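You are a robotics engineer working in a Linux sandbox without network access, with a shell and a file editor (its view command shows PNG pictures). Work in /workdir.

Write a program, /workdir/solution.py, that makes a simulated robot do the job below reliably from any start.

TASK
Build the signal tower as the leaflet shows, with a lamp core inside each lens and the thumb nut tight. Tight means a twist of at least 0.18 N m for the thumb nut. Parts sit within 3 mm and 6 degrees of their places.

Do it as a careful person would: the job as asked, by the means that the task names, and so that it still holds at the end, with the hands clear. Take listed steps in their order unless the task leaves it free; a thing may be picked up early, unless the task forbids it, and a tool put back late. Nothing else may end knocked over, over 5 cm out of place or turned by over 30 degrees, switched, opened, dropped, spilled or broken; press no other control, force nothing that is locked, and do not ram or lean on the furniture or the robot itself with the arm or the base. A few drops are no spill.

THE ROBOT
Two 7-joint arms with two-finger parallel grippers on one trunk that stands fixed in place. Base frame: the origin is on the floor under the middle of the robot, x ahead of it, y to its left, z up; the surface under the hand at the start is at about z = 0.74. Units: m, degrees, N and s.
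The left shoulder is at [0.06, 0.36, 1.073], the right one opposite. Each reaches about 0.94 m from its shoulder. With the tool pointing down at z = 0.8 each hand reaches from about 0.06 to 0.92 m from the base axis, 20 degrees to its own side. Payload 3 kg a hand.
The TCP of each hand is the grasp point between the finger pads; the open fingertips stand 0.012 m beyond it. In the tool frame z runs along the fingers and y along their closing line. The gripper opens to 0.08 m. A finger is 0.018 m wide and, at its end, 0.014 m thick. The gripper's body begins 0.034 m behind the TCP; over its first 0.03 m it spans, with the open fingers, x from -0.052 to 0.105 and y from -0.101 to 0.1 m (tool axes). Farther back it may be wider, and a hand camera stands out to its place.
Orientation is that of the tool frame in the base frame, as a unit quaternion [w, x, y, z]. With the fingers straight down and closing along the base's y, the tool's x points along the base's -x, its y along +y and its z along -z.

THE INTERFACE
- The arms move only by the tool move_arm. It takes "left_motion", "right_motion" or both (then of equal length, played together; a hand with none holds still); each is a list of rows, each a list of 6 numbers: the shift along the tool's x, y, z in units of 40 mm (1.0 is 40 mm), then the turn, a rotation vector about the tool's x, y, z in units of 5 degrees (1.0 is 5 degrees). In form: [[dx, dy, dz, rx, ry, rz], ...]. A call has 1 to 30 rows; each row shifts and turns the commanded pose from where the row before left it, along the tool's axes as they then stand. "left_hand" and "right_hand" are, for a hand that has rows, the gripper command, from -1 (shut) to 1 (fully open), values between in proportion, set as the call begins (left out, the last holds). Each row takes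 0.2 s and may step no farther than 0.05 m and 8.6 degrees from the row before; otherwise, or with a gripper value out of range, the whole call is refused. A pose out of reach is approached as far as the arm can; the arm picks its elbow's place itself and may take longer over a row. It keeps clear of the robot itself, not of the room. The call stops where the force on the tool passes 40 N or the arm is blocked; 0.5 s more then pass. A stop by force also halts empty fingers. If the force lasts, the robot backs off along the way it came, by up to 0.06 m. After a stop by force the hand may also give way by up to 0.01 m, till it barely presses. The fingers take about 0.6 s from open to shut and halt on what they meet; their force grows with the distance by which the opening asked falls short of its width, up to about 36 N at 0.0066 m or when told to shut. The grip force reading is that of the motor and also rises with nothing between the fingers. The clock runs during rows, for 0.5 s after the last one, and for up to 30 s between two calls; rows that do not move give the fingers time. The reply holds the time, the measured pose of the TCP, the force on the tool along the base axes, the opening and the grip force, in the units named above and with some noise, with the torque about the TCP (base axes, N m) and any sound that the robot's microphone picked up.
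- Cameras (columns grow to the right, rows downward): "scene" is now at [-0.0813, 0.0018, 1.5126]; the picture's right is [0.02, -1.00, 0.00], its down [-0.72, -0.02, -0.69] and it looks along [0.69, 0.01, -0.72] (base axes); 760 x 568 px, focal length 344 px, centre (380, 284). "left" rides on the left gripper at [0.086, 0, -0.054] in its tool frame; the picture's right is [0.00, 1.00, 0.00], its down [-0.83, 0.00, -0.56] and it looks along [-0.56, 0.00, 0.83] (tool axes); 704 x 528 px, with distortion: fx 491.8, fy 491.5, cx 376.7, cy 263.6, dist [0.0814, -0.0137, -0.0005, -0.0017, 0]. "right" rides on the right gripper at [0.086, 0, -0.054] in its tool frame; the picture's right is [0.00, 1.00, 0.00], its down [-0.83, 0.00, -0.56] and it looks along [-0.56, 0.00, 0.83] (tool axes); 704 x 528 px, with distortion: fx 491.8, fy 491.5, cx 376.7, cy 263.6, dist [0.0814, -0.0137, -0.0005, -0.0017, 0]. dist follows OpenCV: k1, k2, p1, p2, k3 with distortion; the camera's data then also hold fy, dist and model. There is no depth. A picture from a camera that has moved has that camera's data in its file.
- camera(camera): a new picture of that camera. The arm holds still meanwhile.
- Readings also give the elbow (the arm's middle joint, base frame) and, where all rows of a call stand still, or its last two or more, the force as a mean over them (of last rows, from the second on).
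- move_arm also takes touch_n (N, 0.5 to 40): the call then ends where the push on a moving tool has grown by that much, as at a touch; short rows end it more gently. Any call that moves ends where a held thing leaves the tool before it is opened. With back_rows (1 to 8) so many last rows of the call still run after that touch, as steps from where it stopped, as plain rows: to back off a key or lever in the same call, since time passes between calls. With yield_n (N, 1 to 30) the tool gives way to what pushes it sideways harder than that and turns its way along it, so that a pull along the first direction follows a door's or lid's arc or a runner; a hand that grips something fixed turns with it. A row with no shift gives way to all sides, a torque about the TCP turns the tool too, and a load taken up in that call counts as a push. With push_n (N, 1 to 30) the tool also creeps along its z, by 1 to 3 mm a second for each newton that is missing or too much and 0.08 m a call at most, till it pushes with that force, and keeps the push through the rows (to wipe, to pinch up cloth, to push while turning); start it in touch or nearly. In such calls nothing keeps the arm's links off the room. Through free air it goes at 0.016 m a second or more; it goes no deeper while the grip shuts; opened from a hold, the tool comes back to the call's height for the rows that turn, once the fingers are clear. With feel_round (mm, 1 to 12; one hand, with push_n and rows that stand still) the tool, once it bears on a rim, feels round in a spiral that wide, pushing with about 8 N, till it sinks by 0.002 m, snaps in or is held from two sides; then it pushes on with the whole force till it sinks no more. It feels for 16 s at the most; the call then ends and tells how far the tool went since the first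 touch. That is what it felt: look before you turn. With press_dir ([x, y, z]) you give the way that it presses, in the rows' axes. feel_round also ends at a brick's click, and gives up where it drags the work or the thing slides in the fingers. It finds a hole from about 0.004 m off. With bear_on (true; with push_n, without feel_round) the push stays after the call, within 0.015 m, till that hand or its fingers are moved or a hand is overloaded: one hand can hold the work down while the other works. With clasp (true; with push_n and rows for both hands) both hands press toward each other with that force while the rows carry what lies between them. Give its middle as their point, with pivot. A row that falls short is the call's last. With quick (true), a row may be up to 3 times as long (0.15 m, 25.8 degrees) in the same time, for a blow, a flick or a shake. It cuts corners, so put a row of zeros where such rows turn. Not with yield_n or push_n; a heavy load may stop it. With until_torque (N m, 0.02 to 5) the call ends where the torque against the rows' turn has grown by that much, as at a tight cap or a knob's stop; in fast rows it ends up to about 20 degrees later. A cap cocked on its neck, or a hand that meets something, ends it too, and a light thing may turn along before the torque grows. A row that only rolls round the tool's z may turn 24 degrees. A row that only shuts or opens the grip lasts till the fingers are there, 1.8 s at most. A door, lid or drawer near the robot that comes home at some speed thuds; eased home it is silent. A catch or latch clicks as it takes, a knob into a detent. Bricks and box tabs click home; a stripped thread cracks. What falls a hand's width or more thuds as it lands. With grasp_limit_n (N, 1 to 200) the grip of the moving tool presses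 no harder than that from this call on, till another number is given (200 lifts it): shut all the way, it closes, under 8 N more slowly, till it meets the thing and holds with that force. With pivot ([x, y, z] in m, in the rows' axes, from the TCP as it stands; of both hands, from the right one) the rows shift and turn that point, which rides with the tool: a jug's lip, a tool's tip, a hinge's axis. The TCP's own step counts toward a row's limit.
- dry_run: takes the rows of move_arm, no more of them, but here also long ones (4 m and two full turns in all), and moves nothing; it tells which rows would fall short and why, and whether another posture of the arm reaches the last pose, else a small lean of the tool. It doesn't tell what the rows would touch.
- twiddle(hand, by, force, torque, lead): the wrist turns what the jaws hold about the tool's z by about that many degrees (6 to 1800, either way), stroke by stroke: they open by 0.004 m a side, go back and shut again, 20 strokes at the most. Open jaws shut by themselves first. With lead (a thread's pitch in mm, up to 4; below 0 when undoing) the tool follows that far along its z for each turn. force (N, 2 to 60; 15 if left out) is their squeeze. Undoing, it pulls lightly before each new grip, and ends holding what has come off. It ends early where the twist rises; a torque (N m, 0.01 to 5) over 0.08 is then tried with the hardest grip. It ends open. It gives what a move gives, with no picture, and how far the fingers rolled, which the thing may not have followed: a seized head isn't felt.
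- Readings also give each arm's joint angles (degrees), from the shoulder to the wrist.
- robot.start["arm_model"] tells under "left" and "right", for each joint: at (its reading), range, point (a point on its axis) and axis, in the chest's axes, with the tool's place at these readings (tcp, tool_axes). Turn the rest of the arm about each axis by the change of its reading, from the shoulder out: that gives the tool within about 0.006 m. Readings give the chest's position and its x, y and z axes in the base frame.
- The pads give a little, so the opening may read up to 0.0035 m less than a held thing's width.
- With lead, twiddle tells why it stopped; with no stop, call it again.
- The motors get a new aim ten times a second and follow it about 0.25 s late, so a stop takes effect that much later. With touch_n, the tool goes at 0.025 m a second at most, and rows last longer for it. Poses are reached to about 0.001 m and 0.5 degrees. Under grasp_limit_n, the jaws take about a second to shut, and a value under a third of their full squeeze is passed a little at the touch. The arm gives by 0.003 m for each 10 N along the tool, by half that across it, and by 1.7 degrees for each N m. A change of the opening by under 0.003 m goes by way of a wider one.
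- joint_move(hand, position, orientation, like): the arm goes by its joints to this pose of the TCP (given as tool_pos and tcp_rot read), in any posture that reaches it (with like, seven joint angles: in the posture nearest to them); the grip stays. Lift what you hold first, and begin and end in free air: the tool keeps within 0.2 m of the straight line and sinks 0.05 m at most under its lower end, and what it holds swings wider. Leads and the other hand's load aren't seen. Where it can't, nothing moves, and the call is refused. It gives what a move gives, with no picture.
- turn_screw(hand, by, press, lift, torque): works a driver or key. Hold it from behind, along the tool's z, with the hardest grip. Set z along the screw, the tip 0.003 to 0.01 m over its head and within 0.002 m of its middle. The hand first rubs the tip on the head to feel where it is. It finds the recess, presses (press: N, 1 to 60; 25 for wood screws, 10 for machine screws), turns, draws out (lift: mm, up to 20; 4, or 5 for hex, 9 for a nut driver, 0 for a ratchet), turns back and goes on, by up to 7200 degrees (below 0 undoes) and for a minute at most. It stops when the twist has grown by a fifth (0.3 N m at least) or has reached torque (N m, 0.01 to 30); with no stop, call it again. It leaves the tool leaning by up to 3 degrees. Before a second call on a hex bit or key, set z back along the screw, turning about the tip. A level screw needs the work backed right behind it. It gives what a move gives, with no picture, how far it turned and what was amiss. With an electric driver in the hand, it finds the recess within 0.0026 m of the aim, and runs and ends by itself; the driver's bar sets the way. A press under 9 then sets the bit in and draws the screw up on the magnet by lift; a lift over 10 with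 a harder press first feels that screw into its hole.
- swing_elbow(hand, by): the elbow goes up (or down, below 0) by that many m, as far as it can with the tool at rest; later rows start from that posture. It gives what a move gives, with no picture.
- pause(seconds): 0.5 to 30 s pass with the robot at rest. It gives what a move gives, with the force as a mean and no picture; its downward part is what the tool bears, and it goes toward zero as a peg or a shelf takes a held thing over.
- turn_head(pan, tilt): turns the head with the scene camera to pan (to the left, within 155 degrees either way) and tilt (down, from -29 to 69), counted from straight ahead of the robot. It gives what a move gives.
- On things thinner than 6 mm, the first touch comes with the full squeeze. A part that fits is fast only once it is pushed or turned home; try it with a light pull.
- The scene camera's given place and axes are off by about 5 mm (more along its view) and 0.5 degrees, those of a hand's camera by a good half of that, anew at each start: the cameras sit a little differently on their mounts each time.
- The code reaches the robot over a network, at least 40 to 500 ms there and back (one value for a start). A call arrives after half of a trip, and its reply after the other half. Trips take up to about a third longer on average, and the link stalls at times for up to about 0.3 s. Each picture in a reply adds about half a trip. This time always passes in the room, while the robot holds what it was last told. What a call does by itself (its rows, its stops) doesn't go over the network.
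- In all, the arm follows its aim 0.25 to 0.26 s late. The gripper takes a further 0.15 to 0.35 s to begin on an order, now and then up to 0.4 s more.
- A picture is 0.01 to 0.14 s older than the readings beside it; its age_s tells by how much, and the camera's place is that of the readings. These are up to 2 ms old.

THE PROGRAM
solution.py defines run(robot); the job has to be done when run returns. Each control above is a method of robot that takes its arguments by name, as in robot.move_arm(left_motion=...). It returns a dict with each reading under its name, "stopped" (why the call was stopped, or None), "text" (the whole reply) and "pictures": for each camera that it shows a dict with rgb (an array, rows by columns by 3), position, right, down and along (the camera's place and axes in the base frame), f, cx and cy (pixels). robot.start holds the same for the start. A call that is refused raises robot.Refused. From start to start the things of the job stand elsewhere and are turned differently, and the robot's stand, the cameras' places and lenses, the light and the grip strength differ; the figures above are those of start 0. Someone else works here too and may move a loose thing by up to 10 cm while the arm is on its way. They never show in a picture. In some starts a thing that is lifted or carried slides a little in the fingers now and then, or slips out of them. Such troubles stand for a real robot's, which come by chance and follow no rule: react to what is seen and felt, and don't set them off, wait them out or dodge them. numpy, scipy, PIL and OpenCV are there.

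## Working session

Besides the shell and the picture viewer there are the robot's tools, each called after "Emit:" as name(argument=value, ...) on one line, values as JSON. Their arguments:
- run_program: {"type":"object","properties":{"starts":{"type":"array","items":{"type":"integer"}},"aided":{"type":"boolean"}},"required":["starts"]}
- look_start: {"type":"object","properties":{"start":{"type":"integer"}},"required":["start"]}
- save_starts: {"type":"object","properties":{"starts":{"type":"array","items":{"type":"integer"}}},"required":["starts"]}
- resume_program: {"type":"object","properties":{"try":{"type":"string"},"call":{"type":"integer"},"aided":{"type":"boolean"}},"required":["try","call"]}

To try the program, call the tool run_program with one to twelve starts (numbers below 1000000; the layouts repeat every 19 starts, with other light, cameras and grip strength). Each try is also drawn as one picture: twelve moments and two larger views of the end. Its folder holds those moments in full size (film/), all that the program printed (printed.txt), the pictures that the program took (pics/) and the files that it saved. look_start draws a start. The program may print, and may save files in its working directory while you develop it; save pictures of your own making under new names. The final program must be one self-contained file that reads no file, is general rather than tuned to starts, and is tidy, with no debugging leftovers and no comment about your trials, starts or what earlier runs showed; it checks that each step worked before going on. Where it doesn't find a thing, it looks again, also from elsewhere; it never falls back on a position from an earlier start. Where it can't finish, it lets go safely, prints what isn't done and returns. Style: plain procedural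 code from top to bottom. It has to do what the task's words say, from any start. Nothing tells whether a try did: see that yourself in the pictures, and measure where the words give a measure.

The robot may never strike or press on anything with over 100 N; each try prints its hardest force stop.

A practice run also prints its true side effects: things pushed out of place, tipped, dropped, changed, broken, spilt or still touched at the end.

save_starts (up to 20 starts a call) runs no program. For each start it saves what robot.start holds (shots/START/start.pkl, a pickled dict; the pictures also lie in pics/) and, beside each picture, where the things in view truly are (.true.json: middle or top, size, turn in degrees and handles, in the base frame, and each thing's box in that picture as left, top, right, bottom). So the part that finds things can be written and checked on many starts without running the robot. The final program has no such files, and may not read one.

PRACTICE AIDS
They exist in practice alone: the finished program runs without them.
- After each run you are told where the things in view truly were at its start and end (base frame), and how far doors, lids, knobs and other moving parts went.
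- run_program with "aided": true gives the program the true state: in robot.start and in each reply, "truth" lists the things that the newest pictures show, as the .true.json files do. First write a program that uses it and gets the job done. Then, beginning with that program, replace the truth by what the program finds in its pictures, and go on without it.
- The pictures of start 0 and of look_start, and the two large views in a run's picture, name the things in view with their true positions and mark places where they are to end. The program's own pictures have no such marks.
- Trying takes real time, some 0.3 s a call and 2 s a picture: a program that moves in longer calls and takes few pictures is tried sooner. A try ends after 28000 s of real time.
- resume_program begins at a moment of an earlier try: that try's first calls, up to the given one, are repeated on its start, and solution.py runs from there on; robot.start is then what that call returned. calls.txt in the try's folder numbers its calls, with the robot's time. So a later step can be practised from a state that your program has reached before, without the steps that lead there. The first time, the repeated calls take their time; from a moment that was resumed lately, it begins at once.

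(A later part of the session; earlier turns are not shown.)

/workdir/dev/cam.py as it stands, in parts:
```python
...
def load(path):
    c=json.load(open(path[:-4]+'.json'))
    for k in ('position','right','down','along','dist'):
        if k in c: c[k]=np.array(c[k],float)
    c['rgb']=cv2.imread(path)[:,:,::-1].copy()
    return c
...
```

```bash
cd /workdir && cat src/40_survey.py
```

```text
# ---------------------------------------------------------------- the survey

def overview(job, attempt):
    """Pictures from high over the table by both hands, from other places at each attempt."""
    middle = 0.1 if job["tower"] is None else job["tower"][1]
    shift = (0.0, 0.07, -0.07)[attempt % 3]
    if job["tower"] is not None:
        clear_hands(job)
    views = []
    for x, lean in (0.47 - abs(shift) / 2, 0), (0.62, 15):
        for hand, side in zip(HANDS, (1, -1)):
            place = np.array([x, 0.75 * middle + side * (0.23 + shift * (shift > 0)) + shift, job["table"] + 0.37])
            travel(job, hand, place, tool_axes(180, lean), opening=0.08, alone=False)
            views.append((hand, look(job, hand)))
    return views


def cluster(sightings, radius):
    """Groups (name, score, place) by place; each group is (place, list of scores by name)."""
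    groups = []
    for name, score, place in sorted(sightings, key=lambda item: -item[1]):
        near = [group for group in groups if np.linalg.norm(group[0][:2] - place[:2]) < radius]
        if not near:
            groups.append((place, {}))
        (near or groups[-1:])[0][1].setdefault(name, []).append(score)
    return groups


def find_base(job, views):
    sightings = [("base", score, place) for view in views
                 for score, place in detect(view, "base", job["table"], (0.4, -0.5), (0.95, 0.6)) if score > 0.7]
    if not sightings:
        raise Trouble("the base was not found")
    place = max(cluster(sightings, 0.02), key=lambda group: sum(group[1]["base"]))[0]
    job["tower"] = np.append(place[:2], job["table"])


def match_tower(view, foot, reach, rod=True, hiding=()):
    """Pairs the base's flange and the rod with edges, except where a body (circles, pose) hides them."""
    pose = upright(foot)
    found = [match(view, pose, *outline_points(view, SHAPES["base"]["outline"], pose, 96), reach, "black")]
    if rod:
        found += [match(view, pose, *outline_points(view, circles, pose, 48), reach) for circles in (ROD, THREAD)]
    for pairs in found:
        for body in hiding:
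            pairs["weight"] = pairs["weight"] * ~covered(view, project(view, foot + pairs["points"]), *body)
    return found


def fit_mount(views, foot):
    """The camera's true seat on the hand and the rod's foot, from views of the bare base."""
    spread = np.array([4, 4, 4, 7, 7, 7, 10, 10, 1.5, 300]) * MM
    values = np.zeros(len(spread))
    for reach, rod in (14, False), (6, False), (2, False), (9, True), (5, True), (3, True), (2, True), (1.5, True):
        change = values * spread
        found = [match_tower(remount(view, change[:6]), foot + change[6:9], reach, rod) for view in views]

        def errors_at(x):
            trial, errors = x * spread, []
            for view, features in zip(views, found):
                view, pose = remount(view, trial[:6]), upright(foot + trial[6:9])
                errors += [misfit(view, pose, pairs) + trial[9] * (pairs is features[0]) for pairs in features]
            return np.concatenate(errors)
        weights = np.concatenate([pairs["weight"] for features in found for pairs in features])
        values = solve(errors_at, weights, values, max(0.5, reach / 4))
    quality = np.average(np.abs(errors_at(values)) < 1.0, weights=weights)
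    return (values * spread)[:6], foot + (values * spread)[6:9], quality


def calibration_poses(job, hand):
    """Three poses over the rod that differ as much as the arm's reach allows."""
    place, poses = job["tower"] + UP * (ROD_TOP + 0.025), []
    facing = bearing(job, hand, place)
    for leans, turns in ((0, 15, 30, 45), (150, 120, 90, 60, 30)), ((30, 45), (70, 50, 30)), ((0, 15, 30, 45), (-90, -60, -30)):
        options = [tool_axes(facing + (angle if hand == "left" else -angle), lean) for lean in leans for angle in turns]
        poses += [(place, axes) for axes in options if stance(job, hand, np.zeros((0, 3)), place, axes)[0] < 40][:1]
    return poses


def calibrate(job, hand, views):
    """Measures where the hand's camera sits and where this hand finds the rod."""
    views = [view for view in views if in_picture(view, project(view, job["tower"]), 40)]
    for pose in calibration_poses(job, hand):
        travel(job, hand, *pose, opening=0.08)
        views.append(look(job, hand))
    mount, foot, quality = fit_mount(views, job["tower"])
    trace(job, "calibrated", {"mount": mount / MM, "foot": foot / MM, "quality": quality})  #D
    if quality < 0.6:
        raise Trouble("the rod could not be measured")
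    job["mount"][hand], job["foot"][hand] = mount, foot
    job["tower"] = np.mean(list(job["foot"].values()), axis=0)
    job["table"] = job["tower"][2]


def side_views(job, hand, target, levels):
    """Two slanting views of a point from directions well apart, from the first of the levels that allows them."""
    cloud, tower, poses = obstacles(job), job["tower"] + np.outer(np.linspace(0, job["stack"], 9), UP), []
    for level in levels:
        options = []
        for heading in range(0, 360, 20):
            camera = target + (level + 0.05 - target[2]) * (0.8 * turn("z", heading)[:, 0] + UP)
            pose = camera - tool_axes(heading, 0) @ CAMERA_AT, tool_axes(heading, 0)
            if hand_clearance(cloud, *pose, 0.08) > 0.02:
                hidden = bar_distance(tower, camera, target, 0.04).min() < 0
                options.append((stance(job, hand, cloud, *pose)[0] + 150 * hidden, heading, pose))
        options = sorted((option for option in options if option[0] < np.inf), key=lambda option: option[:2])
        apart = [option for option in options if np.cos(np.radians(option[1] - options[0][1])) < 0.3]
        poses = [pose for _, _, pose in options[:1] + (apart or options[1:])[:1]] or poses
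        if apart:
            break
    if not poses:
        raise Trouble("the %s hand can't get a close look" % hand)
    views = []
    for pose in poses:
        travel(job, hand, *pose, opening=0.08)
        views.append(look(job, hand))
    return views


def examine(job, place, names):
    """Has a close look at what lies near a place; notes it and returns True if it is a part of these kinds."""
    levels = job["table"] + np.array([0.09, 0.16, ROD_TOP + 0.05])
    views, found = side_views(job, nearer_hand(job, place), place + 0.012 * UP, levels), []
    others = [part for part in job["loose"] if part["known"]]
    for name in names:
        middles = patches(views, name, job["table"], place[:2] - 0.11, place[:2] + 0.11)
        middles = [middle for middle in middles if not parts_at(others, middle)]
        starts = [place] + sorted(middles, key=lambda middle: np.linalg.norm(middle - place))[:1]
        found += [fit_resting(views, name, start) for start in starts]
    part = max(found, key=lambda part: part["scores"][part["name"]])
    trace(job, "examined", part)  #D
    if part["scores"][part["name"]] < 0.55 or parts_at(others, part["place"]):
        return False
    job["loose"] = [other for other in job["loose"] if not parts_at([other], part["place"])] + [part]
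    return True


def parts_at(parts, place):
    return [part for part in parts if np.linalg.norm(part["place"] - place) < size_of(part["name"])[0] / 2 + 0.005]


def find_missing(job, views):
    """Where fewer parts are known than are still needed, examines whatever may be one of them."""
    needed, low, high = [name for name, _ in STEPS[job["step"]:]], *work_area(job)
    for colour in sorted({SHAPES[name]["colour"] for name in needed}):
        kinds = [name for name in needed if SHAPES[name]["colour"] == colour]
        places = [place for name in set(kinds) - set(DISCS) for place in patches(views, name, job["table"], low, high)
                  if np.linalg.norm(place - job["tower"]) > 0.04 and not under_leaflet(job, place, 0.0)]
        places.sort(key=lambda place: np.linalg.norm(place - job["tower"]))
        places, seen = [part["place"] for part in job["loose"] if part["name"] in kinds] + places, []
        for place in places:
            known = [part for part in job["loose"] if part["known"]]
            fresh = not parts_at(known, place) and all(np.linalg.norm(place - other) > 0.025 for other in seen)
            if fresh and len(seen) < 3 and sum(part["name"] in kinds for part in known) < len(kinds):
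                seen.append(place)
                examine(job, place, sorted(set(kinds)))


def survey(job, views):
    take_stock(job, views, sorted(dict(STEPS[job["step"]:])))
    map_surroundings(job, views)
    listed = job["loose"]
    find_missing(job, views)
    if job["loose"] is not listed:
        map_surroundings(job, views)


def look_around(job, attempt=0):
    survey(job, [view for _, view in overview(job, attempt)])


def work_area(job):
    return job["tower"][:2] - [0.3, 0.6], job["tower"][:2] + [0.33, 0.6]


def take_stock(job, views, names):
    """Lists the upright loose parts of these kinds.

    At first all that are clearly recognised count as known, later only those that have stayed in their places."""
    tower = [(44, 0), (26, job["stack"] / MM)], upright(job["tower"])
    sightings = [(name, score, place) for view in views for name in names
                 for score, place in detect(view, name, job["table"], *work_area(job))
                 if not covered(view, project(view, place + UP * size_of(name)[1]), *tower)]
    first, before, job["loose"] = not len(job["surroundings"]), job["loose"], []
    for place, seen in cluster(sightings, 0.015):
        scores = {name: max(values) - 0.08 * (name == "top cover") for name, values in seen.items()}
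        name, place = max(scores, key=scores.get), np.append(place[:2], job["table"])
        same = [part for part in before if part["known"] and np.linalg.norm(part["place"] - place) < 0.008]
        if same:
            job["loose"].append({**same[0], "handy": False})
        elif scores[name] > 0.62 or (scores[name] > 0.5 and len(seen[name]) > 1 and name.endswith("lens")):
            job["loose"].append({**new_part(name, place), "scores": scores, "known": first and scores[name] > SURE})
            trace(job, "stock", {"name": name, "place": place, "seen": {k: np.round(v, 2).tolist() for k, v in seen.items()}})  #D


def wide_areas(mask):
    _, labels, stats, _ = cv2.connectedComponentsWithStats(mask.astype(np.uint8))
    return cv2.erode(mask * (stats[labels, cv2.CC_STAT_AREA] > 6000), np.ones((5, 5)))


def seen_on(views, masks, points):
    """Which of the points any view shows on its mask."""
    return np.any([sample(mask, project(view, points)) > 0.9 for view, mask in zip(views, masks)], axis=0)


def unhidden(job, view):
    """A mask of the picture without the tower and the loose parts."""
    bodies = [body_points(job["tower"], *size) for size in tower_sizes(job)]
    bodies += [part_points(part) for part in job["loose"]]
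    mask = np.ones(view["rgb"].shape[:2], np.float32)
    for points in bodies:
        cv2.fillConvexPoly(mask, cv2.convexHull(project(view, points).astype(np.int32)), 0)
    return cv2.erode(mask, np.ones((21, 21)))


def find_leaflet(floor, table, white):
    """The leaflet's pose (middle of its lower edge, axes), from the white gap that it leaves in the table's top."""
    steps, found = np.arange(-60, 61) * CELL, []
    for angle in np.arange(-12, 12.1, 0.5):
        depth, side = np.tensordot(turn("z", -angle)[:2, :2], np.meshgrid(steps, steps, indexing="ij"), 1)
        beyond = np.abs(side) - LEAFLET[1] / 2 - 0.001
        front = -depth * np.exp(-(depth / 0.006) ** 2) * (beyond < 0)
        ends = beyond * np.exp(-(beyond / 0.006) ** 2) * (depth > 0) * (depth < 0.1)
        face = (depth > 0) * (depth < 0.1) * (beyond < 0)
        merit = (cv2.filter2D(table, -1, front / np.abs(front).sum() + ends / np.abs(ends).sum())
                 * np.minimum(1, 2 * cv2.filter2D(white, -1, face / face.sum())))
        found.append((merit.max(), floor[np.unravel_index(merit.argmax(), merit.shape)], turn("z", angle)))
    merit, place, axes = max(found, key=lambda item: item[0])
    trace(None, "leaflet", {"merit": merit, "place": place, "sin": axes[1, 0]})  #D
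    return [(place, axes)] * int(merit > 0.55)


def under_leaflet(job, points, margin):
    found = np.zeros(points.shape[:-1], bool)
    for place, axes in job["leaflet"]:
        local = np.abs((points - place) @ axes - [LEAFLET[0] / 2, 0, 0])
        found |= np.all(local[..., :2] < np.array(LEAFLET[:2]) / 2 + margin, axis=-1)
    return found


def map_surroundings(job, views):
    """Whatever else stands on the table: the room over each spot where no view shows a table's top."""
    low = job["tower"][:2] - [0.35, 0.7]
    floor = flat_grid(low, low + [0.72, 1.4], CELL, job["table"])
    blue = [wide_areas(view["masks"]["table"]) for view in views]
    bare = [np.maximum(mask, wide_areas(view["masks"]["amber"])) for view, mask in zip(views, blue)]
    table, white = seen_on(views, blue, floor), seen_on(views, [view["masks"]["white"] for view in views], floor)
    job["leaflet"] = find_leaflet(floor, table.astype(float), white.astype(float)) or job["leaflet"]
    job["leaflet home"] = job["leaflet home"] or job["leaflet"]
    job["loose"] = [part for part in job["loose"] if not under_leaflet(job, part["place"], 0.0)]

    front, back = np.percentile(floor[table][:, 0], [1, 99.9])
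    shown = seen_on(views, [unhidden(job, view) for view in views], floor)
    taken = ~seen_on(views, bare, floor) & shown & (floor[..., 0] > front + 0.015)
    wall = floor[..., 0] > back + CELL
    taken &= wall | ~under_leaflet(job, floor, 0.02)

    # Thin things lie flat. Bulky things are taken to be as high as the views allow, the more so the deeper they are.
    bulky = taken & (maximum_filter(distance_transform_edt(taken), 13) * CELL > 0.02)
    depth = floor[..., 0] - np.maximum.accumulate(np.where(taken, 0.0, floor[..., 0]), axis=0)
    limit = np.where(bulky, np.maximum(LEAFLET_SLOPE * depth, np.where(wall, 1.0, 0.115)), 0.016)
    levels = np.arange(0.008, 0.3, 0.008)
    solid = np.zeros(taken.shape + levels.shape, bool)
    for index, level in enumerate(levels):
        taken = solid[..., index] = taken & (level <= limit) & ~seen_on(views, bare, floor + UP * (level - 0.008))
    row, column, level = np.nonzero(solid & ~binary_erosion(solid, border_value=1))
    job["surroundings"] = (floor[row, column] + UP * levels[level][:, None])[(row + column + level) % 2 == 0]
    free = table | (~shown & (np.linalg.norm(floor - job["tower"], axis=-1) < 0.2))
    job["spots"] = floor[distance_transform_edt(free) * CELL > 0.05]
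```

```bash
cd /workdir && cat src/50_work.py src/90_run.py
```

```text
# ---------------------------------------------------------------- taking a part and putting it down

def height_of(job, hand):
    return tool_pose(job, hand)[0][2]


def close_on(job, hand, name, place, roll=0):
    """Grips the upright part that stands between the fingers, and notes how it lies in the hand.

    Rolled fingers may or may not tip the part their way, so it is taken to be tipped by half as much."""
    gap = set_grip(job, hand, 0)
    if not -0.004 < gap - size_of(name)[0] < (0.007 if roll else 0.002):
        raise Trouble("the %s is not properly between the fingers" % name)
    at, axes = tool_pose(job, hand)
    pose = axes.T @ (place - at) * [1, 0, 1], tool_axes(0, lean_of(axes), roll / 2).T
    job["held"] = {"name": name, "hand": hand, "pose": pose}


def last_look(job, hand, part, name):
    """How far a loose part is from where it was noted; None if it proves to be the other kind of disc."""
    view, start = look(job, hand), resting_pose(part)
    fits = {kind: fit_shape([view], SHAPES[kind], start, freedom_of(0.005, 0.0007), 0.007)
            for kind in (DISCS if name in DISCS and not part["tilt"] else [name])}
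    kind = max(fits, key=lambda kind: fits[kind][1])
    (seen, _), score = fits[kind]
    trace(job, "last look", {"moved": (seen - start[0]) / MM, "scores": [round(f[1], 2) for f in fits.values()]})  #D
    if score < (0.45 if part["tilt"] else 0.6):
        raise Trouble("the %s is no longer where it was" % name)
    if kind != name:
        part.update(new_part(kind, part["place"], score))
        return None
    return (seen - start[0] + reading_offset(job, hand, view)) * [1, 1, 0]


def pick(job, plan):
    """Takes a last look at a loose part and grips it. Returns False if it is not of the kind planned for."""
    hand, part, name, (place, axes) = plan["hand"], plan["part"], plan["name"], plan["pose"]
    part["known"] = False
    job["failed"].append((hand, place, axes))
    travel(job, hand, place + 0.045 * UP, axes, opening_for(name, plan["aside"]), 0.045, gently=plan["cost"] > 150)
    shift = last_look(job, hand, part, name)
    if shift is not None:
        settle(job, hand, place + shift + 0.04 * UP, axes, 0.003, 1)
        if not follow(job, hand, [(place + shift + 0.002 * UP, axes)], touch_n=5) or "leant" in job["now"]["text"]:
            raise Trouble("the arm met something beside the %s" % name)
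        settle(job, hand, place + shift, axes, 0.5 * MM if name == "thumb nut" else 1.2 * MM, 3)
        close_on(job, hand, name, part["place"] + shift, plan["roll"])
        job["loose"] = [other for other in job["loose"] if other is not part]
    job["failed"].pop()
    return shift is not None


def close_shape(name):
    """A part's shape in the hand or on the rod, where other pale things may adjoin it."""
    shape = SHAPES[name]
    return {**shape, "colour": None} if shape["colour"] in ("white", "grey") else shape


def measure_held(job, view):
    """Measures anew how the part lies in the hand, where it may have slid; returns whether that worked."""
    held, (at, axes) = job["held"], view["tool"]
    shape = {**close_shape(held["name"]), "bore": [(22.3, 0)] * held["name"].endswith("lens")}
    start = at + axes @ held["pose"][0], axes @ held["pose"][1]
    up, across = start[1][:, 2], axes[:, 1]
    ways = np.zeros((4, 6))
    ways[:3, :3] = np.cross(across, up), across, up
    ways[3] = np.concatenate([np.cross(across, start[0] - at), across])
    pose, score = fit_shape([view], shape, start, ways * np.array([[2], [1], [1], [25]]) * MM, 0.003)
    trace(job, "in hand", {"score": score, "shift": axes.T @ (pose[0] - start[0]) / MM, "tilt": np.degrees(Rotation.from_matrix(pose[1] @ start[1].T).as_rotvec() @ across)})  #D
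    if score < 0.7:
        guesses = [shifted(start, np.array([ahead * MM, 0, rise * MM, np.radians(tilt)]) @ ways)
                   for ahead, rise, tilt in [(0, 0, 0), (0, -4, 0), (0, -8, 0), (4, 0, 0), (-4, 0, 0), (4, -4, 0),
                                             (-4, -4, 0), (0, 0, 12), (0, 0, -12), (0, -4, 15), (0, -4, -15)]]
        fits = [fit_shape([view], shape, guess, ways * np.array([[4], [1], [4], [150]]) * MM, 0.003) for guess in guesses]
        pose, score = max([(pose, score)] + [fit for fit in fits if fit[1] > score + 0.12], key=lambda fit: fit[1])
        trace(job, "in hand wide", {"score": score, "shift": axes.T @ (pose[0] - start[0]) / MM, "tilt": np.degrees(Rotation.from_matrix(pose[1] @ start[1].T).as_rotvec() @ across)})  #D
    if score > 0.45:
        held["pose"] = axes.T @ (pose[0] - at), axes.T @ pose[1]
    return score > 0.45


def holding_pose(job, heading, place):
    """The tool's pose, at this heading, that holds the part upright with its underside at a place."""
    offset, held = job["held"]["pose"]
    axes = tool_axes(heading, lean_of(held.T), np.degrees(np.arctan2(-held[1, 2], -held[2, 2])))
    return place - axes @ offset, axes


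def set_down(job, place, axes, above):
    """Lowers the held part from a height above a pose until it touches, and leaves it."""
    name, hand = job["held"]["name"], job["held"]["hand"]
    travel(job, hand, place + above * UP, axes, deeper=above)
    follow(job, hand, [(place, axes)], touch_n=3)
    set_grip(job, hand, opening_for(name))
    shift_by(job, hand, 0.045 * UP)


def put_down(job, heading, spot):
    """Stands the held part on a free spot of the table."""
    name = job["held"]["name"]
    set_down(job, *holding_pose(job, heading, spot - 0.003 * UP), 0.033)
    job["loose"].append(new_part(name, spot))


def turn_over(job, plan):
    """Sets a fallen part down in its new attitude and looks how it has come to rest."""
    set_down(job, *plan["release"], 0.045)
    if not examine(job, np.append(plan["release"][0][:2], job["table"]), [plan["name"]]):
        raise Trouble("the %s has rolled away" % plan["name"])


def slide_leaflet(job, shift):
    """Pushes the leaflet along the table by its edge and looks where it has got to."""
    push = leaflet_push(job, shift)
    if push is None:
        raise Trouble("no hand can slide the leaflet")
    hand, first, last = push
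    place, axes = job["leaflet"][0]
    clear_hands(job)
    travel(job, hand, *first, opening=0.0, gently=True)
    follow(job, hand, [last], touch_n=8)
    job["leaflet"] = [(place + shift * axes[:, 1], axes)]
    shift_by(job, hand, -0.015 * np.sign(shift) * axes[:, 1])
    look_around(job)


def leaflet_offset(job):
    """How far the leaflet has to slide to its left to be back in its place."""
    return sum((home - place) @ axes[:, 1] for (place, axes), (home, _) in zip(job["leaflet"], job["leaflet home"]))


def restore_leaflet(job):
    for _ in range(3):
        if abs(leaflet_offset(job)) > 0.02:
            slide_leaflet(job, leaflet_offset(job))
    if abs(leaflet_offset(job)) > 0.02:
        raise Trouble("the leaflet is not back in its place")


def fetch(job, name):
    """Takes a part of this kind into a hand that can bring it to the rod; returns the heading to use there."""
    for _ in range(12):
        sure, doubtful = candidates(job, name)
        plan = plan_righting(job) or plan_ahead(job) or plan_for(job, sure, name) or plan_for(job, doubtful, name)
        if plan is None:
            break
        trace(job, "plan " + name, {**plan, "at": plan["part"]["place"], "pose": 0, "release": "release" in plan and lean_of(plan["release"][1])})  #D
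        if "slide" in plan:
            slide_leaflet(job, plan["slide"])
        elif pick(job, plan):
            if "release" in plan:
                turn_over(job, plan)
            elif "spot" in plan:
                put_down(job, plan["goal heading"], plan["spot"])
            else:
                return plan["goal heading"]
    raise Trouble("no %s was found where a hand can take it" % name)


# ---------------------------------------------------------------- work at the rod

def sight_rod(job, hand, view, hiding=()):
    """The rod's foot as this view shows it."""
    foot, stack = job["foot"][hand], ([(25.5, 36), (25.5, job["stack"] / MM)], upright(job["foot"][hand]))
    spread, values = np.array([0.5, 0.5, 0.3]) * MM, np.zeros(3)
    for reach in 4, 2:
        found = match_tower(view, foot + values * spread, reach, hiding=[stack, *hiding])
        values = solve(lambda x: np.concatenate([misfit(view, upright(foot + x * spread), pairs) for pairs in found]),
                       0.3 * np.concatenate([pairs["weight"] for pairs in found]), values, 0.6)
    trace(job, "rod", {"shift": values * spread / MM, "points": [int((p["weight"] > 0.3).sum()) for p in found], "agree": [round(float(agreement(view, upright(foot + values * spread), p)), 2) for p in found]})  #D
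    return foot + values * spread


def line_up(job, heading, clear, deeper=0.0):
    """Holds the part over the rod and measures both; returns the rod's foot in the terms of the readings."""
    held = job["held"]
    hand = held["hand"]
    travel(job, hand, *holding_pose(job, heading, job["foot"][hand] + (ROD_TOP + clear) * UP), deeper=deeper)
    view = look(job, hand)
    if not measure_held(job, view):
        raise Trouble("the %s lies oddly in the hand" % held["name"])
    at, axes = view["tool"]
    body = SHAPES[held["name"]]["outline"], (at + axes @ held["pose"][0], axes @ held["pose"][1])
    hiding = [] if held["name"].endswith("lens") else [body]
    return sight_rod(job, hand, view, hiding) + reading_offset(job, hand, view)


def underside(job):
    """The height of the held part's underside over the table."""
    at, axes = tool_pose(job, job["held"]["hand"])
    return (at + axes @ job["held"]["pose"][0])[2] - job["table"]


def thread_part(job, heading, seat):
    """Slips the held part over the rod, takes it down as far as the hand can go and lets it slide home."""
    name, hand = job["held"]["name"], job["held"]["hand"]
    for nudge in (0, 0), (0, 0), (1.3, 0), (-1.3, 0), (0, 1.3), (0, -1.3):
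        foot = line_up(job, heading, 0.032) + turn("z", heading) @ np.append(nudge, 0) * MM
        place, axes = holding_pose(job, heading, foot + (ROD_TOP + 0.003) * UP)
        settle(job, hand, place, axes, 0.6 * MM, 4)
        lowest = max(foot[2] + ROD_TOP - 0.029, holding_pose(job, heading, foot + (seat - 0.002) * UP)[0][2])
        follow(job, hand, [(np.append(place[:2], lowest), axes)], touch_n=6)
        trace(job, "threaded", {"under tip": (ROD_TOP - underside(job)) / MM})  #D
        if underside(job) < ROD_TOP - (0.004 if name == "thumb nut" else 0.016):
            set_grip(job, hand, opening_for(name))
            return
    raise Trouble("the %s would not go over the rod" % name)


def seat_lens(job, heading, seat):
    """Lowers the held lens round the rod and its lamp core until it stands."""
    name, hand = job["held"]["name"], job["held"]["hand"]
    foot = line_up(job, heading, 0.022, ROD_TOP + 0.022 - seat)
    back = -0.005 * turn("z", heading)[:, 0]
    settle(job, hand, *holding_pose(job, heading, foot + back + (ROD_TOP + 0.005) * UP), 0.0015, 2)
    if not follow(job, hand, [holding_pose(job, heading, foot + back + (seat + 0.008) * UP)], touch_n=5):
        raise Trouble("the %s met something on its way down" % name)
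    view = look(job, hand)
    measure_held(job, view)
    foot = sight_rod(job, hand, view) + reading_offset(job, hand, view)
    settle(job, hand, *holding_pose(job, heading, foot + (seat + 0.006) * UP), 0.6 * MM)
    follow(job, hand, [holding_pose(job, heading, foot + (seat - 0.004) * UP)], touch_n=3)
    trace(job, "lens down", {"over seat": (underside(job) - seat) / MM})  #D
    set_grip(job, hand, opening_for(name))
    shift_by(job, hand, 1.6 * back)


def fit_on_rod(views, name, home):
    """The pose of a part that was put on the rod, looked for at its home first, and the fit's score."""
    lens = name.endswith("lens")
    freedom = freedom_of(0.003, 0.001, 2) if lens else freedom_of(0.0005, 0.003, 2)
    best = fit_shape(views, close_shape(name), upright(home), freedom, 0.003)
    if best[1] < 0.65:
        if lens:
            shifts = np.concatenate([circle(5, 1.5, 6), circle(10, 2, 10)])
        else:
            shifts = np.outer(np.arange(0.004, TABLE_Z + ROD_TOP - home[2] + 0.004, 0.004), UP)
        freedom = freedom_of(0.004, 0.002, 5) if lens else freedom
        fits = [fit_shape(views, close_shape(name), upright(home + shift), freedom, 0.003) for shift in shifts]
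        best = max([best] + fits, key=lambda fit: fit[1] - 0.08 * (fit is not best))
    return best


def is_home(pose, score, home):
    tilt = np.degrees(np.arccos(min(1.0, pose[1][2, 2])))
    off = pose[0] - home
    trace(None, "seat", {"score": score, "off": off / MM, "tilt": tilt})  #D
    return score > 0.55 and np.linalg.norm(off[:2]) < 0.002 and abs(off[2]) < 0.0025 and tilt < 4


def glance(job, hand, name, seat):
    """Whether the part that this hand has just let go is seen at its home."""
    shift_by(job, hand, UP * max(0.0, job["table"] + seat + size_of(name)[1] + 0.03 - height_of(job, hand)))
    view = look(job, hand)
    home = sight_rod(job, hand, view, [(SHAPES[name]["outline"], upright(job["foot"][hand] + seat * UP))]) + seat * UP
    return is_home(*fit_on_rod([view], name, home), home)


def inspect(job, name, seat):
    """Looks at the tower from two sides; returns whether the part is on it and whether it is at its home."""
    hand = nearer_hand(job, job["tower"])
    home = job["foot"][hand] + seat * UP
    pose, score = fit_on_rod(side_views(job, hand, home + size_of(name)[1] * UP, [safe_level(job)]), name, home)
    return score > 0.55, is_home(pose, score, home)


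def hand_for_tower(job, name, seat, lean):
    """The hand and the heading that best get at a part on the tower."""
    cloud = obstacles(job, tower=False)
    grip = min((best_grip(job, hand, name, job["tower"] + seat * UP, lean, cloud) for hand in HANDS), key=cost_of)
    if grip is None:
        raise Trouble("no hand can get at the %s" % name)
    return grip["hand"], grip["heading"]


def retake_lens(job, name, seat):
    """Grips a lens that lies amiss on the tower; returns the heading."""
    hand, heading = hand_for_tower(job, name, seat, LENS_LEAN)
    home, back = job["foot"][hand] + seat * UP, -0.005 * turn("z", heading)[:, 0]
    travel(job, hand, *grip_pose(name, home + back + 0.035 * UP, heading, LENS_LEAN), 0.08, 0.035, gently=True)
    view = look(job, hand)
    place = fit_on_rod([view], name, home)[0][0] + reading_offset(job, hand, view)
    path = [grip_pose(name, place + shift, heading, LENS_LEAN) for shift in (back + 0.02 * UP, back, 0.0)]
    follow(job, hand, path, touch_n=5)
    close_on(job, hand, name, place)
    return heading


def face_nut(job, hand, seat):
    """Looks at the nut on the rod and centres the open fingers on it; returns how far it has yet to go down."""
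    view, home = look(job, hand), job["foot"][hand] + seat * UP
    pose, score = fit_on_rod([view], "thumb nut", home)
    trace(job, "nut", {"score": score, "off": (pose[0] - home) / MM})  #D
    if score < 0.5:
        raise Trouble("the thumb nut is not on the rod")
    above = max(0.0, pose[0][2] - home[2])
    place = home + UP * (above + size_of("thumb nut")[1]) + reading_offset(job, hand, view)
    joints = np.array(job["now"][hand + "_joint angles"])
    _, axes, _, lines = forward(job, hand, joints)
    low, high = job["arm_model"][hand]["range"][6]
    unwind = max(0.0, 150 - (joints[6] - low if lines[6][2] > 0 else high - joints[6]))
    heading = np.degrees(np.arctan2(axes[1, 0], axes[0, 0]))
    follow(job, hand, [(place, tool_axes(heading + unwind * share, 0)) for share in (0.5, 1)])
    settle(job, hand, place, tool_axes(heading + unwind, 0), 0.001, 2)
    return above


def wring_nut(job, hand):
    """Turns the nut on with the hardest grip; returns the greatest twist that it bore.

    Where small steps do not bring the twist to NUT_TORQUE, as with a weak grip, a brisk stroke follows:
    slipping fingers pass on more twist when they move fast."""
    def roll(degrees, rows):
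        return command(job, "move_arm", **{hand + "_motion": [[0, 0, 0, 0, 0, degrees / 5]] * rows})[hand + "_torque"][2]
    set_grip(job, hand, 0, 200)
    twists, most = [roll(3, 1)], 0.0
    while len(twists) < 15 and most < NUT_TORQUE:
        twists.append(roll(3, 1))
        most = max(most, np.mean(twists[-2:]))
    if most < NUT_TORQUE:
        roll(22, 3)
    trace(job, "wrung", {"twists": np.array(twists)})  #D
    set_grip(job, hand, opening_for("thumb nut"))
    return most


def tighten_nut(job, hand, seat):
    """Turns the nut that stands on the rod's end down until it is tight on the cover."""
    above, stiff, firm = face_nut(job, hand, seat), False, 0
    for _ in range(14):
        if above > 0.0006 and not stiff:
            by = min(1800, 360 * above / MM)
            stiff = command(job, "twiddle", hand=hand, by=by, force=15, torque=TIGHT, lead=1)["stopped"]
            above = face_nut(job, hand, seat)
            continue
        twist = wring_nut(job, hand)
        above, stiff = face_nut(job, hand, seat), twist > 0.1
        firm += twist > TIGHT
        if twist > TIGHT and above > 0.0015:
            command(job, "twiddle", hand=hand, by=-360, force=40, lead=-1)
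            above, stiff, firm = face_nut(job, hand, seat), False, 0
        elif twist > NUT_TORQUE or firm == 3:
            return
    if not firm:
        raise Trouble("the thumb nut did not get tight")


# ---------------------------------------------------------------- the job

def let_go(job):
    """Stands a held part on the table, opens the hands and lifts them."""
    if job["held"]:
        name, hand, cloud = job["held"]["name"], job["held"]["hand"], obstacles(job)
        lean = lean_of(job["held"]["pose"][1].T)
        for spot in free_spots(job, cloud):
            grip = best_grip(job, hand, name, spot, lean, cloud, EASY)
            if grip:
                put_down(job, grip["heading"], spot)
                break
        else:
            shift_by(job, hand, UP * (job["table"] - height_of(job, hand)), touch_n=3)
    for hand in job["out"]:
        set_grip(job, hand, max(0.02, job["now"][hand + "_finger_gap"]) + 0.018 * (job["now"][hand + "_grasp_force"] > 4))
        shift_by(job, hand, UP * max(0.0, safe_level(job) - height_of(job, hand)))


def place_part(job, name, seat, heading):
    """Puts the held part on the tower; returns whether it is then seen at its home."""
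    hand = job["held"]["hand"]
    job["begun"] = True
    if name.endswith("lens"):
        seat_lens(job, heading, seat)
    else:
        thread_part(job, heading, seat)
    if name == "thumb nut":
        tighten_nut(job, hand, seat)
    return glance(job, hand, name, seat)


def try_again(job, name, seat, attempt):
    """Finds out what has become of a part and goes on from there; returns whether it is then at its home."""
    let_go(job)
    on_tower, home = inspect(job, name, seat) if job["begun"] else (False, False)
    if on_tower and name == "thumb nut":
        hand, heading = hand_for_tower(job, name, seat, 0)
        travel(job, hand, job["foot"][hand] + (ROD_TOP + 0.02) * UP, tool_axes(heading, 0), opening_for(name))
        tighten_nut(job, hand, seat)
        return glance(job, hand, name, seat)
    if on_tower and (home or not name.endswith("lens")):
        return home
    if on_tower:
        return place_part(job, name, seat, retake_lens(job, name, seat))
    job["begun"] = False
    look_around(job, attempt)
    return place_part(job, name, seat, fetch(job, name))


def add_part(job, name, seat):
    """Does one step of the leaflet, with further attempts where it fails."""
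    job["begun"] = False
    for attempt in range(8):
        try:
            if try_again(job, name, seat, attempt - 1) if attempt else place_part(job, name, seat, fetch(job, name)):
                return
        except (Trouble, job["robot"].Refused) as trouble:
            print("Step %d, %s: %s" % (job["step"] + 1, name, trouble))
    raise Trouble("the %s could not be put in place" % name)


def get_ready(job):
    """Finds the base, measures the cameras against it and surveys the table."""
    for attempt in range(3):
        try:
            views = overview(job, attempt)
            find_base(job, [view for _, view in views])
            for hand in HANDS:
                calibrate(job, hand, [view for owner, view in views if owner == hand])
            survey(job, [remount(view, job["mount"][hand]) for hand, view in views])
            return
        except (Trouble, job["robot"].Refused) as trouble:
            print("Getting ready:", trouble)
    raise Trouble("the base could not be measured")


def build(job):
    for name, seat in STEPS[job["step"]:]:
        checkpoint(job, job["step"])  #D
        add_part(job, name, seat)
        job["step"] += 1
        job["stack"] = stack_height(job["step"])
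        if job["step"] < len(STEPS):
            attempt_to(job, restore_leaflet)


def attempt_to(job, action):
    """Does something, and reports it if that fails."""
    try:
        action(job)
    except (Trouble, job["robot"].Refused) as trouble:
        print("Not done:", trouble)


def new_job(robot):
    return {"robot": robot, "now": robot.start, "arm_model": robot.start["arm_model"],
            "chest": np.array(robot.start["chest position"]), "mount": {hand: np.zeros(6) for hand in HANDS},
            "foot": {}, "table": TABLE_Z, "tower": None, "step": 0, "stack": stack_height(0), "loose": [],
            "surroundings": np.zeros((0, 3)), "leaflet": [], "leaflet home": [], "failed": [], "out": set(),
            "held": None}


def finish(job):
    for action in build, let_go, restore_leaflet, clear_hands:
        attempt_to(job, action)


def run(robot):
    job = new_job(robot)
    attempt_to(job, get_ready)
    if job["loose"]:
        finish(job)
    left = [name for name, _ in STEPS[job["step"]:]]
    print("Still to be fitted: " + ", ".join(left) if left else "The signal tower is built and its nut is tight.")
    print(" " * 2100)  #D
```

```bash
cd /workdir && cat dev/trace.py dev/build.sh dev/resume.py dev/lib.py dev/t_mock.py dev/t_plan.py
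```

```text
LAST = []


def trace(job, what, data):
    if job is None:
        job = LAST[0]
    LAST[:] = [job]
    now = job["now"]
    if what in ("move_arm", "twiddle", "pause", "joint_move", "swing_elbow"):
        hands = [h for h in HANDS if h + "_motion" in data or data.get("hand") == h] or list(job["out"])[:1] or ["left"]
        h = hands[0]; p, R = tool_pose(job, h)
        extra = {k: (round(v, 3) if isinstance(v, float) else v) for k, v in data.items() if not k.endswith("motion")}
        heard = [l for l in now["text"].split("\n") if not l.startswith(("left joints", "right joints", "left_", "right_", "time", "chest", "head", "stopped"))]
        print("  %6.1f %s %s n=%d p=%s hd=%.0f ln=%.1f gap=%.1f F=%s T=%s q=%s %s %s %s" % (now["time"], what[:4], h[0], len(data.get(h + "_motion", [])), np.round(p * 1000, 1).tolist(),
              np.degrees(np.arctan2(R[0, 1], -R[1, 1])), np.degrees(np.arctan2(R[2, 0], -R[2, 2])), now[h + "_finger_gap"] * 1000, now[h + "_contact_force"], now[h + "_torque"][2],
              np.round(now[h + "_joint angles"]).astype(int).tolist(), extra or "", ("STOP " + now["stopped"][:110]) if now["stopped"] else "", heard or ""))
    else:
        print("%6.1f %s %s" % (now["time"], what.upper(), " ".join("%s=%s" % (k, np.round(v, 3).tolist() if isinstance(v, (np.ndarray, float)) else v) for k, v in data.items() if k != "part")))


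def checkpoint(job, index):
    import pickle
    print("===== step", index, STEPS[index][0])
    pickle.dump({k: v for k, v in job.items() if k not in ("robot", "now")}, open("job%02d.pkl" % index, "wb"))
#!/bin/bash
# build.sh dev|final
cd /workdir
if [ "$1" = final ]; then cat src/[0-9]*.py | grep -v '#D$' > solution.py; else cat src/[0-9]*.py dev/trace.py $2 > solution.py; fi
python -m pyflakes solution.py 2>/dev/null; python -c "import ast;ast.parse(open('/workdir/solution.py').read())"; wc -l solution.py
# resume.py RUN STEP [extra.py]  -> builds solution.py that continues at that step; prints the call number
import sys,base64,zlib,re,subprocess
run,step=sys.argv[1],int(sys.argv[2])
blob=base64.b64encode(zlib.compress(open(f'/workdir/runs/{run}/job{step:02d}.pkl','rb').read())).decode()
extra=open(sys.argv[3]).read() if len(sys.argv)>3 else 'def resumed(job):\n    finish(job); print(" "*2100)\n'
open('/tmp/res.py','w').write(f'''
def run(robot):
    import pickle, zlib, base64
    job = new_job(robot); job.update(pickle.loads(zlib.decompress(base64.b64decode("{blob}"))))
    resumed(job)
'''+extra)
subprocess.run(['/workdir/dev/build.sh','dev','/tmp/res.py'])
L=open(f'/workdir/runs/{run}/printed.txt').read().split('===== step %d '%step)[0].strip().split('\n')
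print(L[-3:]); t=float(L[-1].split()[0])
for l in open(f'/workdir/runs/{run}/calls.txt'):
    w=l.split()
    if w and w[0].isdigit() and t-1<float(w[1])<t+6: print(l.strip())
import os; os.environ['OPENBLAS_NUM_THREADS']='1'; os.environ['OMP_NUM_THREADS']='1'
import glob, json, pickle, time, sys, os
_src=''.join(open(f).read() for f in sorted(glob.glob('/workdir/src/[0-9]*.py')))
exec(compile(_src,'/workdir/dev/_all.py','exec')); open('/workdir/dev/_all.py','w').write(_src)
def trace(job,w,d): pass
cv2.setNumThreads(1); np.set_printoptions(precision=4,suppress=True,linewidth=170)
def loadpic(path):
    c=json.load(open(path[:-4]+'.json')); c['rgb']=cv2.imread(path)[:,:,::-1].copy(); return c
def loadview(path,mount=np.zeros(6)): return make_view(loadpic(path),np.array(mount,float))
def draw(view,items,crop=None,scale=1,size=None):
    """items: (name,pose)"""
    im=np.clip(view['rgb'],0,255); im=(255*(im/255)**0.75).astype(np.uint8)
    x0=y0=0
    if crop is not None:
        uv=project(view,items[0][1][0]+items[0][1][1][:,2]*0.012); r=int(crop*492/np.linalg.norm(items[0][1][0]-view['at']))
        x0,y0=int(uv[0])-r,int(uv[1])-r
        im=cv2.warpAffine(im,np.float32([[1,0,-x0],[0,1,-y0]]),(2*r,2*r)); scale=size/(2*r)
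    im=cv2.resize(im,None,fx=scale,fy=scale,interpolation=cv2.INTER_CUBIC) if size is None else cv2.resize(im,(size,size),interpolation=cv2.INTER_CUBIC)
    for name,pose in items:
        for pr in match_shape(view,SHAPES[name],pose,2.5):
            uv=project(view,pose[0]+pr['points']@pose[1].T); e=misfit(view,pose,pr)
            for p,d,w in zip(uv,e,pr['weight']):
                q=((p-[x0,y0]+0.5)*scale-0.5)
                cv2.circle(im,(int(q[0]*16),int(q[1]*16)),14,(255,255,0) if abs(d)<1.2 and w>0.3 else (255,0,255),-1,cv2.LINE_AA,4)
    return im[::-1,::-1,::-1].copy()
def sheet(ims,cols,path='/tmp/a.png'):
    ims=list(ims)
    while len(ims)%cols: ims.append(ims[0]*0)
    cv2.imwrite(path,np.vstack([np.hstack(ims[i:i+cols]) for i in range(0,len(ims),cols)]))
def caption(im,t):
    for i,l in enumerate(str(t).split('\n')): cv2.putText(im,l,(3,12+13*i),0,0.4,(0,255,255),1)
    return im
def plan_map(job,scale=900):
    c=obstacles(job); c=c[np.argsort(c[:,2])]; im=np.full((int(0.8*scale),int(1.4*scale),3),255,np.uint8)
    px=lambda p:(int((job['tower'][1]+0.7-p[1])*scale),int((job['tower'][0]+0.45-p[0])*scale))
    for p in job['spots']: cv2.circle(im,px(p),2,(200,200,200),-1)
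    lut=cv2.applyColorMap(np.arange(256,dtype=np.uint8)[None],cv2.COLORMAP_TURBO)[0]
    for p in c: cv2.circle(im,px(p),max(1,scale//250),lut[int(np.clip((p[2]-0.74)/0.3,0,1)*255)].tolist(),-1)
    return im
def pics_at(r,tag):
    """pictures belonging to trace lines with this tag: (step name, time, file)"""
    calls=[l.split() for l in open(f'runs/{r}/calls.txt') if l.split() and l.split()[0].isdigit()]
    cams=[float(w[1]) for w in calls if w[3]=='camera']
    files=sorted(f for f in glob.glob(f'runs/{r}/pics/*.png') if '/000_' not in f)
    assert len(files)==len(cams),(len(files),len(cams))
    out=[]
    for l in open(f'runs/{r}/printed.txt'):
        if l.startswith('====='): step=l.strip().split(' ',3)[3]
        if tag in l and 'WIDE' not in l:
            t=float(l.split()[0]); out.append((step,t,files[int(np.searchsorted(cams,t-0.01))]))
    return out
exec(open('/workdir/dev/lib.py').read())
import random
class Mock:
    class Refused(Exception): pass
    def __init__(s,job):
        s.job=job; s.q={h:posture(job,h,np.array([0.5,0.3*k,1.1]),tool_axes(180,0)) for h,k in zip(HANDS,(1,-1))}
        s.p={h:forward(job,h,s.q[h])[:2] for h in HANDS}; s.gap={h:0.08 for h in HANDS}; s.n=0; s.width=0; s.worst=1
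    def read(s):
        r={'stopped':None,'text':'','time':s.n}; s.n+=1
        for h in HANDS:
            x,y,z,w=Rotation.from_matrix(s.p[h][1]).as_quat()
            r.update({h+'_tool_pos':s.p[h][0].tolist(),h+'_tcp_rot':[w,x,y,z],h+'_finger_gap':s.gap[h],h+'_grasp_force':0,h+'_joint angles':s.q[h].tolist(),h+'_torque':[0,0,0.3]})
        return r
    def move_arm(s,**k):
        for h in HANDS:
            if h+'_hand' in k: s.gap[h]=max((k[h+'_hand']+1)*0.04,s.width if 'grasp_limit_n' in k else 0)
            for row in k.get(h+'_motion',[]):
                assert np.linalg.norm(row[:3])*0.04<=0.05 and (np.linalg.norm(row[3:])*5<=8.6 or not any(row[:5]))
                p,R=s.p[h]; s.p[h]=p+R@np.array(row[:3])*0.04,R@Rotation.from_rotvec(np.radians(np.array(row[3:])*5)).as_matrix()
                q=inverse(s.job,h,*s.p[h],s.q[h])
                if q is None: print('   no ik',h,s.p[h][0])
                else: s.q[h]=q
        return s.read()
    def joint_move(s,hand,position,orientation,like): s.q[hand]=np.array(like); print('   joint_move'); return s.read()
    def twiddle(s,**k): return s.read()
def checkpoint(j,i): print('step',i,j['robot'].n)
def trace(j,w,d):
    if w.startswith('plan'): print('  ',w,{k:(np.round(v,2) if not isinstance(v,str) else v) for k,v in d.items() if k!='part'})
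def look(job,hand): return {'tool':tool_pose(job,hand)}
def last_look(job,hand,part,name): job['robot'].width=size_of(name)[0]; return np.zeros(3)
def measure_held(job,view): return random.random()>FAIL
def sight_rod(job,hand,view,hiding=()): return job['foot'][hand]
def fit_on_rod(views,name,home): return upright(home+[0.004*(random.random()<FAIL and name.endswith('lens')),0,0]),0.9
def look_around(job,attempt=0): clear_hands(job); print('   look around')
FAIL=float(sys.argv[2]); random.seed(1)
old=pickle.load(open(f'/tmp/job_{sys.argv[1]}.pkl','rb'))
job={**old,'step':0,'leaflet home':old['leaflet'],'out':set(),'held':None}; job['robot']=Mock(job); job['now']=job['robot'].read()
finish(job); print(job['step'],leaflet_offset(job))
exec(open('/workdir/dev/lib.py').read())
def simulate(job,verbose=True):
    out=[]; worst=0; t=time.time()
    for step,(name,seat) in enumerate(STEPS):
        job['leaflet']=job['leaflet home']; job['step']=step; job['stack']=stack_height(step)
        for _ in range(12):
            plan=plan_ahead(job) or plan_for(job,candidates(job,name)[0],name)
            if plan is None: out.append('%d:NONE %s'%(step,name)); worst=np.inf; job['loose']=[p for p in job['loose'] if p is not candidates(job,name)[0][0]]; break
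            if 'slide' in plan:
                (pl,ax),=job['leaflet']; job['leaflet']=[(pl+plan['slide']*ax[:,1],ax)]; out.append('%d:SLIDE %.2f c=%d'%(step,plan['slide'],plan['cost'])); continue
            p=plan['part']; job['loose']=[o for o in job['loose'] if o is not p]; job['out']={plan['hand']}; worst=max(worst,plan['cost'])
            if 'spot' in plan or plan['cost']>150:
                out.append('%d:%s%s@%s c=%d %s h%d l%d a%d r%d'%(step,'MOVE ' if 'spot' in plan else '',p['name'],((p['place']-job['tower'])[:2]*1000).round().astype(int).tolist(),plan['cost'],plan['hand'][0],plan['heading'],plan['lean'],plan['aside']*1000,plan['roll']))
            if 'spot' not in plan: break
            job['loose'].append({'name':p['name'],'place':plan['spot'],'scores':{p['name']:1.0}})
    return worst,out,time.time()-t
if __name__=='__main__':
    for s in sys.argv[1:]:
        job=pickle.load(open(f'/tmp/job_{s}.pkl','rb'))
        job['leaflet home']=job['leaflet']
        w,out,t=simulate(job); print(s,'worst %.0f  %.0fs'%(w,t),' | '.join(out),flush=True)
```

```bash
cd /workdir && ls /tmp/job_*.pkl | tr '\n' ' '; cat >> dev/lib.py <<'EOF'
def loadjob(path):
    job=pickle.load(open(path,'rb'))
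    for p in job['loose']:
        for k,v in dict(tilt=0,heading=0.0,known=True).items(): p.setdefault(k,v)
    job.setdefault('leaflet home',job['leaflet']); job['leaflet home']=job['leaflet home'] or job['leaflet']
    return job
EOF
sed -i "s#old=pickle.load(open(f'/tmp/job_{sys.argv\[1\]}.pkl','rb'))#old=loadjob(f'/tmp/job_{sys.argv[1]}.pkl')#" dev/t_mock.py
sed -i "s#job=pickle.load(open(f'/tmp/job_{s}.pkl','rb'))#job=loadjob(f'/tmp/job_{s}.pkl')#; s#job\['loose'\].append({'name':p\['name'\],'place':plan\['spot'\],'scores':{p\['name'\]:1.0}})#job['loose'].append(new_part(p['name'],plan['spot']))#" dev/t_plan.py
sed -i "s#if k!='part'})#if k not in ('part','pose','release')})#" dev/t_mock.py
(time python3 dev/t_mock.py 0 0.0) 2>&1 | tail -40 | cut -c1-220; grep -v "^  .* move " runs/016_start23/printed.txt | grep -v "SETTLED\|STOCK\|ROD" | cut -c1-200 | tail -40
```

```text
/tmp/job_0.pkl /tmp/job_1.pkl /tmp/job_10.pkl /tmp/job_11.pkl /tmp/job_12.pkl /tmp/job_13.pkl /tmp/job_14.pkl /tmp/job_15.pkl /tmp/job_18.pkl /tmp/job_2.pkl /tmp/job_3.pkl /tmp/job_4.pkl /tmp/job_5.pkl /tmp/job_6.pkl /tmp/job_7.pkl /tmp/job_8.pkl /tmp/job_9.pkl step 0 1
   plan lamp core {'cost': np.float64(50.07), 'hand': 'right', 'name': 'lamp core', 'heading': np.int64(180), 'lean': np.int64(0), 'aside': np.float64(0.0), 'roll': np.int64(0), 'goal heading': np.int64(260), 'at': array
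step 1 10
   plan green lens {'cost': np.float64(112.19), 'hand': 'right', 'name': 'green lens', 'heading': np.int64(50), 'lean': np.int64(62), 'aside': np.float64(0.0), 'roll': np.int64(0), 'goal heading': np.int64(110), 'at': ar
step 2 23
   plan divider disc {'cost': np.float64(47.33), 'hand': 'right', 'name': 'divider disc', 'heading': np.int64(240), 'lean': np.int64(15), 'aside': np.float64(0.0), 'roll': np.int64(0), 'goal heading': np.int64(270), 'at'
step 3 32
   plan lamp core {'cost': np.float64(41.94), 'hand': 'right', 'name': 'lamp core', 'heading': np.int64(230), 'lean': np.int64(0), 'aside': np.float64(0.0), 'roll': np.int64(0), 'goal heading': np.int64(260), 'at': array
step 4 41
   plan orange lens {'cost': np.float64(91.5), 'hand': 'left', 'name': 'orange lens', 'heading': np.int64(300), 'lean': np.int64(62), 'aside': np.float64(0.0), 'roll': np.int64(0), 'goal heading': np.int64(50), 'at': arr
step 5 55
   plan divider disc {'cost': np.float64(48.9), 'hand': 'left', 'name': 'divider disc', 'heading': np.int64(170), 'lean': np.int64(15), 'aside': np.float64(0.0), 'roll': np.int64(0), 'goal heading': np.int64(110), 'at': 
step 6 64
   plan lamp core {'cost': np.float64(86.26), 'hand': 'left', 'name': 'lamp core', 'heading': np.int64(60), 'lean': np.int64(-15), 'aside': np.float64(0.0), 'roll': np.int64(0), 'goal heading': np.int64(70), 'at': array(
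step 7 73
   plan red lens {'cost': np.float64(54.48), 'hand': 'left', 'name': 'red lens', 'heading': np.int64(280), 'lean': np.int64(62), 'aside': np.float64(0.0), 'roll': np.int64(0), 'goal heading': np.int64(50), 'at': array([0
step 8 87
   plan buzzer {'cost': np.float64(70.16), 'hand': 'right', 'name': 'buzzer', 'heading': np.int64(250), 'lean': np.int64(15), 'aside': np.float64(0.0), 'roll': np.int64(0), 'goal heading': np.int64(270), 'at': array([ 0.
step 9 97
   plan top cover {'cost': np.float64(55.17), 'hand': 'left', 'name': 'top cover', 'heading': np.int64(100), 'lean': np.int64(0), 'aside': np.float64(0.0), 'roll': np.int64(0), 'goal heading': np.int64(110), 'at': array(
step 10 107
   plan thumb nut {'cost': np.float64(187.67), 'hand': 'right', 'name': 'thumb nut', 'heading': np.int64(180), 'lean': np.int64(0), 'aside': np.float64(0.0), 'roll': np.int64(0), 'goal heading': np.int64(260), 'at': arra
   joint_move
11 0.0

real	0m16.984s
user	0m16.190s
sys	0m0.488s
 391.6 IN HAND score=0.877 shift=[0.014, -0.022, -0.256] tilt=-0.015
 399.0 THREADED under tip=51.744
 401.0 SEAT score=0.833 off=[0.82, -0.37, 0.415] tilt=0.049
===== step 9 top cover
 401.0 PLAN TOP COVER cost=50.984 hand=left heading=170 lean=15 aside=0.0 roll=0 name=top cover goal heading=110 at=[0.59, 0.43, 0.74]
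 407.8 LAST LOOK moved=[-0.557, 0.023, 0.585] scores=[0.66, 0.97]
Step 10, top cover: the top cover slipped out of the fingers
 425.2 SEAT score=0.329 off=[0.314, -0.022, 1.24] tilt=1.097
 439.1 LEAFLET merit=0.807 place=[0.837, 0.137, 0.74] sin=0.017
 439.1 PLAN TOP COVER cost=46.68 hand=left heading=130 lean=15 aside=0.0 roll=0 name=top cover goal heading=110 at=[0.671, 0.285, 0.74]
 451.7 LAST LOOK moved=[-0.794, 0.336, 0.816] scores=[0.68, 0.99]
 460.3 IN HAND score=0.926 shift=[0.255, 0.069, -0.278] tilt=-0.077
 464.9 THREADED under tip=27.465
 467.6 SEAT score=0.873 off=[-0.191, -0.096, -0.064] tilt=0.241
===== step 10 thumb nut
 467.6 PLAN THUMB NUT cost=58.151 hand=left heading=100 lean=0 aside=0.0 roll=0 name=thumb nut goal heading=110 at=[0.553, 0.06, 0.74]
 472.7 LAST LOOK moved=[-1.968, -1.096, 0.287] scores=[0.9]
Step 11, thumb nut: the thumb nut slipped out of the fingers
 490.8 SEAT score=0.101 off=[-0.108, -0.058, -0.22] tilt=1.592
 503.7 LEAFLET merit=0.79 place=[0.837, 0.133, 0.74] sin=0.026
 503.7 PLAN THUMB NUT cost=62.948 hand=left heading=160 lean=0 aside=0.0 roll=0 name=thumb nut goal heading=110 at=[0.571, 0.09, 0.74]
 513.7 LAST LOOK moved=[2.509, 2.486, -0.453] scores=[0.45]
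Step 11, thumb nut: the thumb nut is no longer where it was
 527.1 LEAFLET merit=0.876 place=[0.837, 0.133, 0.74] sin=0.017
Step 11, thumb nut: no thumb nut was found where a hand can take it
 544.7 LEAFLET merit=0.707 place=[0.837, 0.129, 0.74] sin=0.026
 544.7 PLAN THUMB NUT cost=63.708 hand=left heading=50 lean=0 aside=0.0 roll=0 name=thumb nut goal heading=110 at=[0.57, 0.092, 0.74]
 557.5 LAST LOOK moved=[-3.162, -1.84, -0.467] scores=[0.38]
Step 11, thumb nut: the thumb nut is no longer where it was
 573.2 LEAFLET merit=0.811 place=[0.837, 0.137, 0.74] sin=0.017
 573.2 PLAN THUMB NUT cost=65.193 hand=left heading=180 lean=0 aside=0.0 roll=0 name=thumb nut goal heading=110 at=[0.571, 0.095, 0.74]
 583.4 LAST LOOK moved=[1.31, -1.1, 0.015] scores=[0.51]
Step 11, thumb nut: the thumb nut is no longer where it was
 596.8 LEAFLET merit=0.9 place=[0.837, 0.133, 0.74] sin=0.017
 596.8 PLAN THUMB NUT cost=67.207 hand=left heading=200 lean=0 aside=0.0 roll=0 name=thumb nut goal heading=110 at=[0.571, 0.095, 0.74]
 607.5 LAST LOOK moved=[1.148, 0.602, 0.419] scores=[0.36]
Step 11, thumb nut: the thumb nut is no longer where it was
Not done: the thumb nut could not be put in place
Still to be fitted: thumb nut
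                                                                                                                                                                                                        
```

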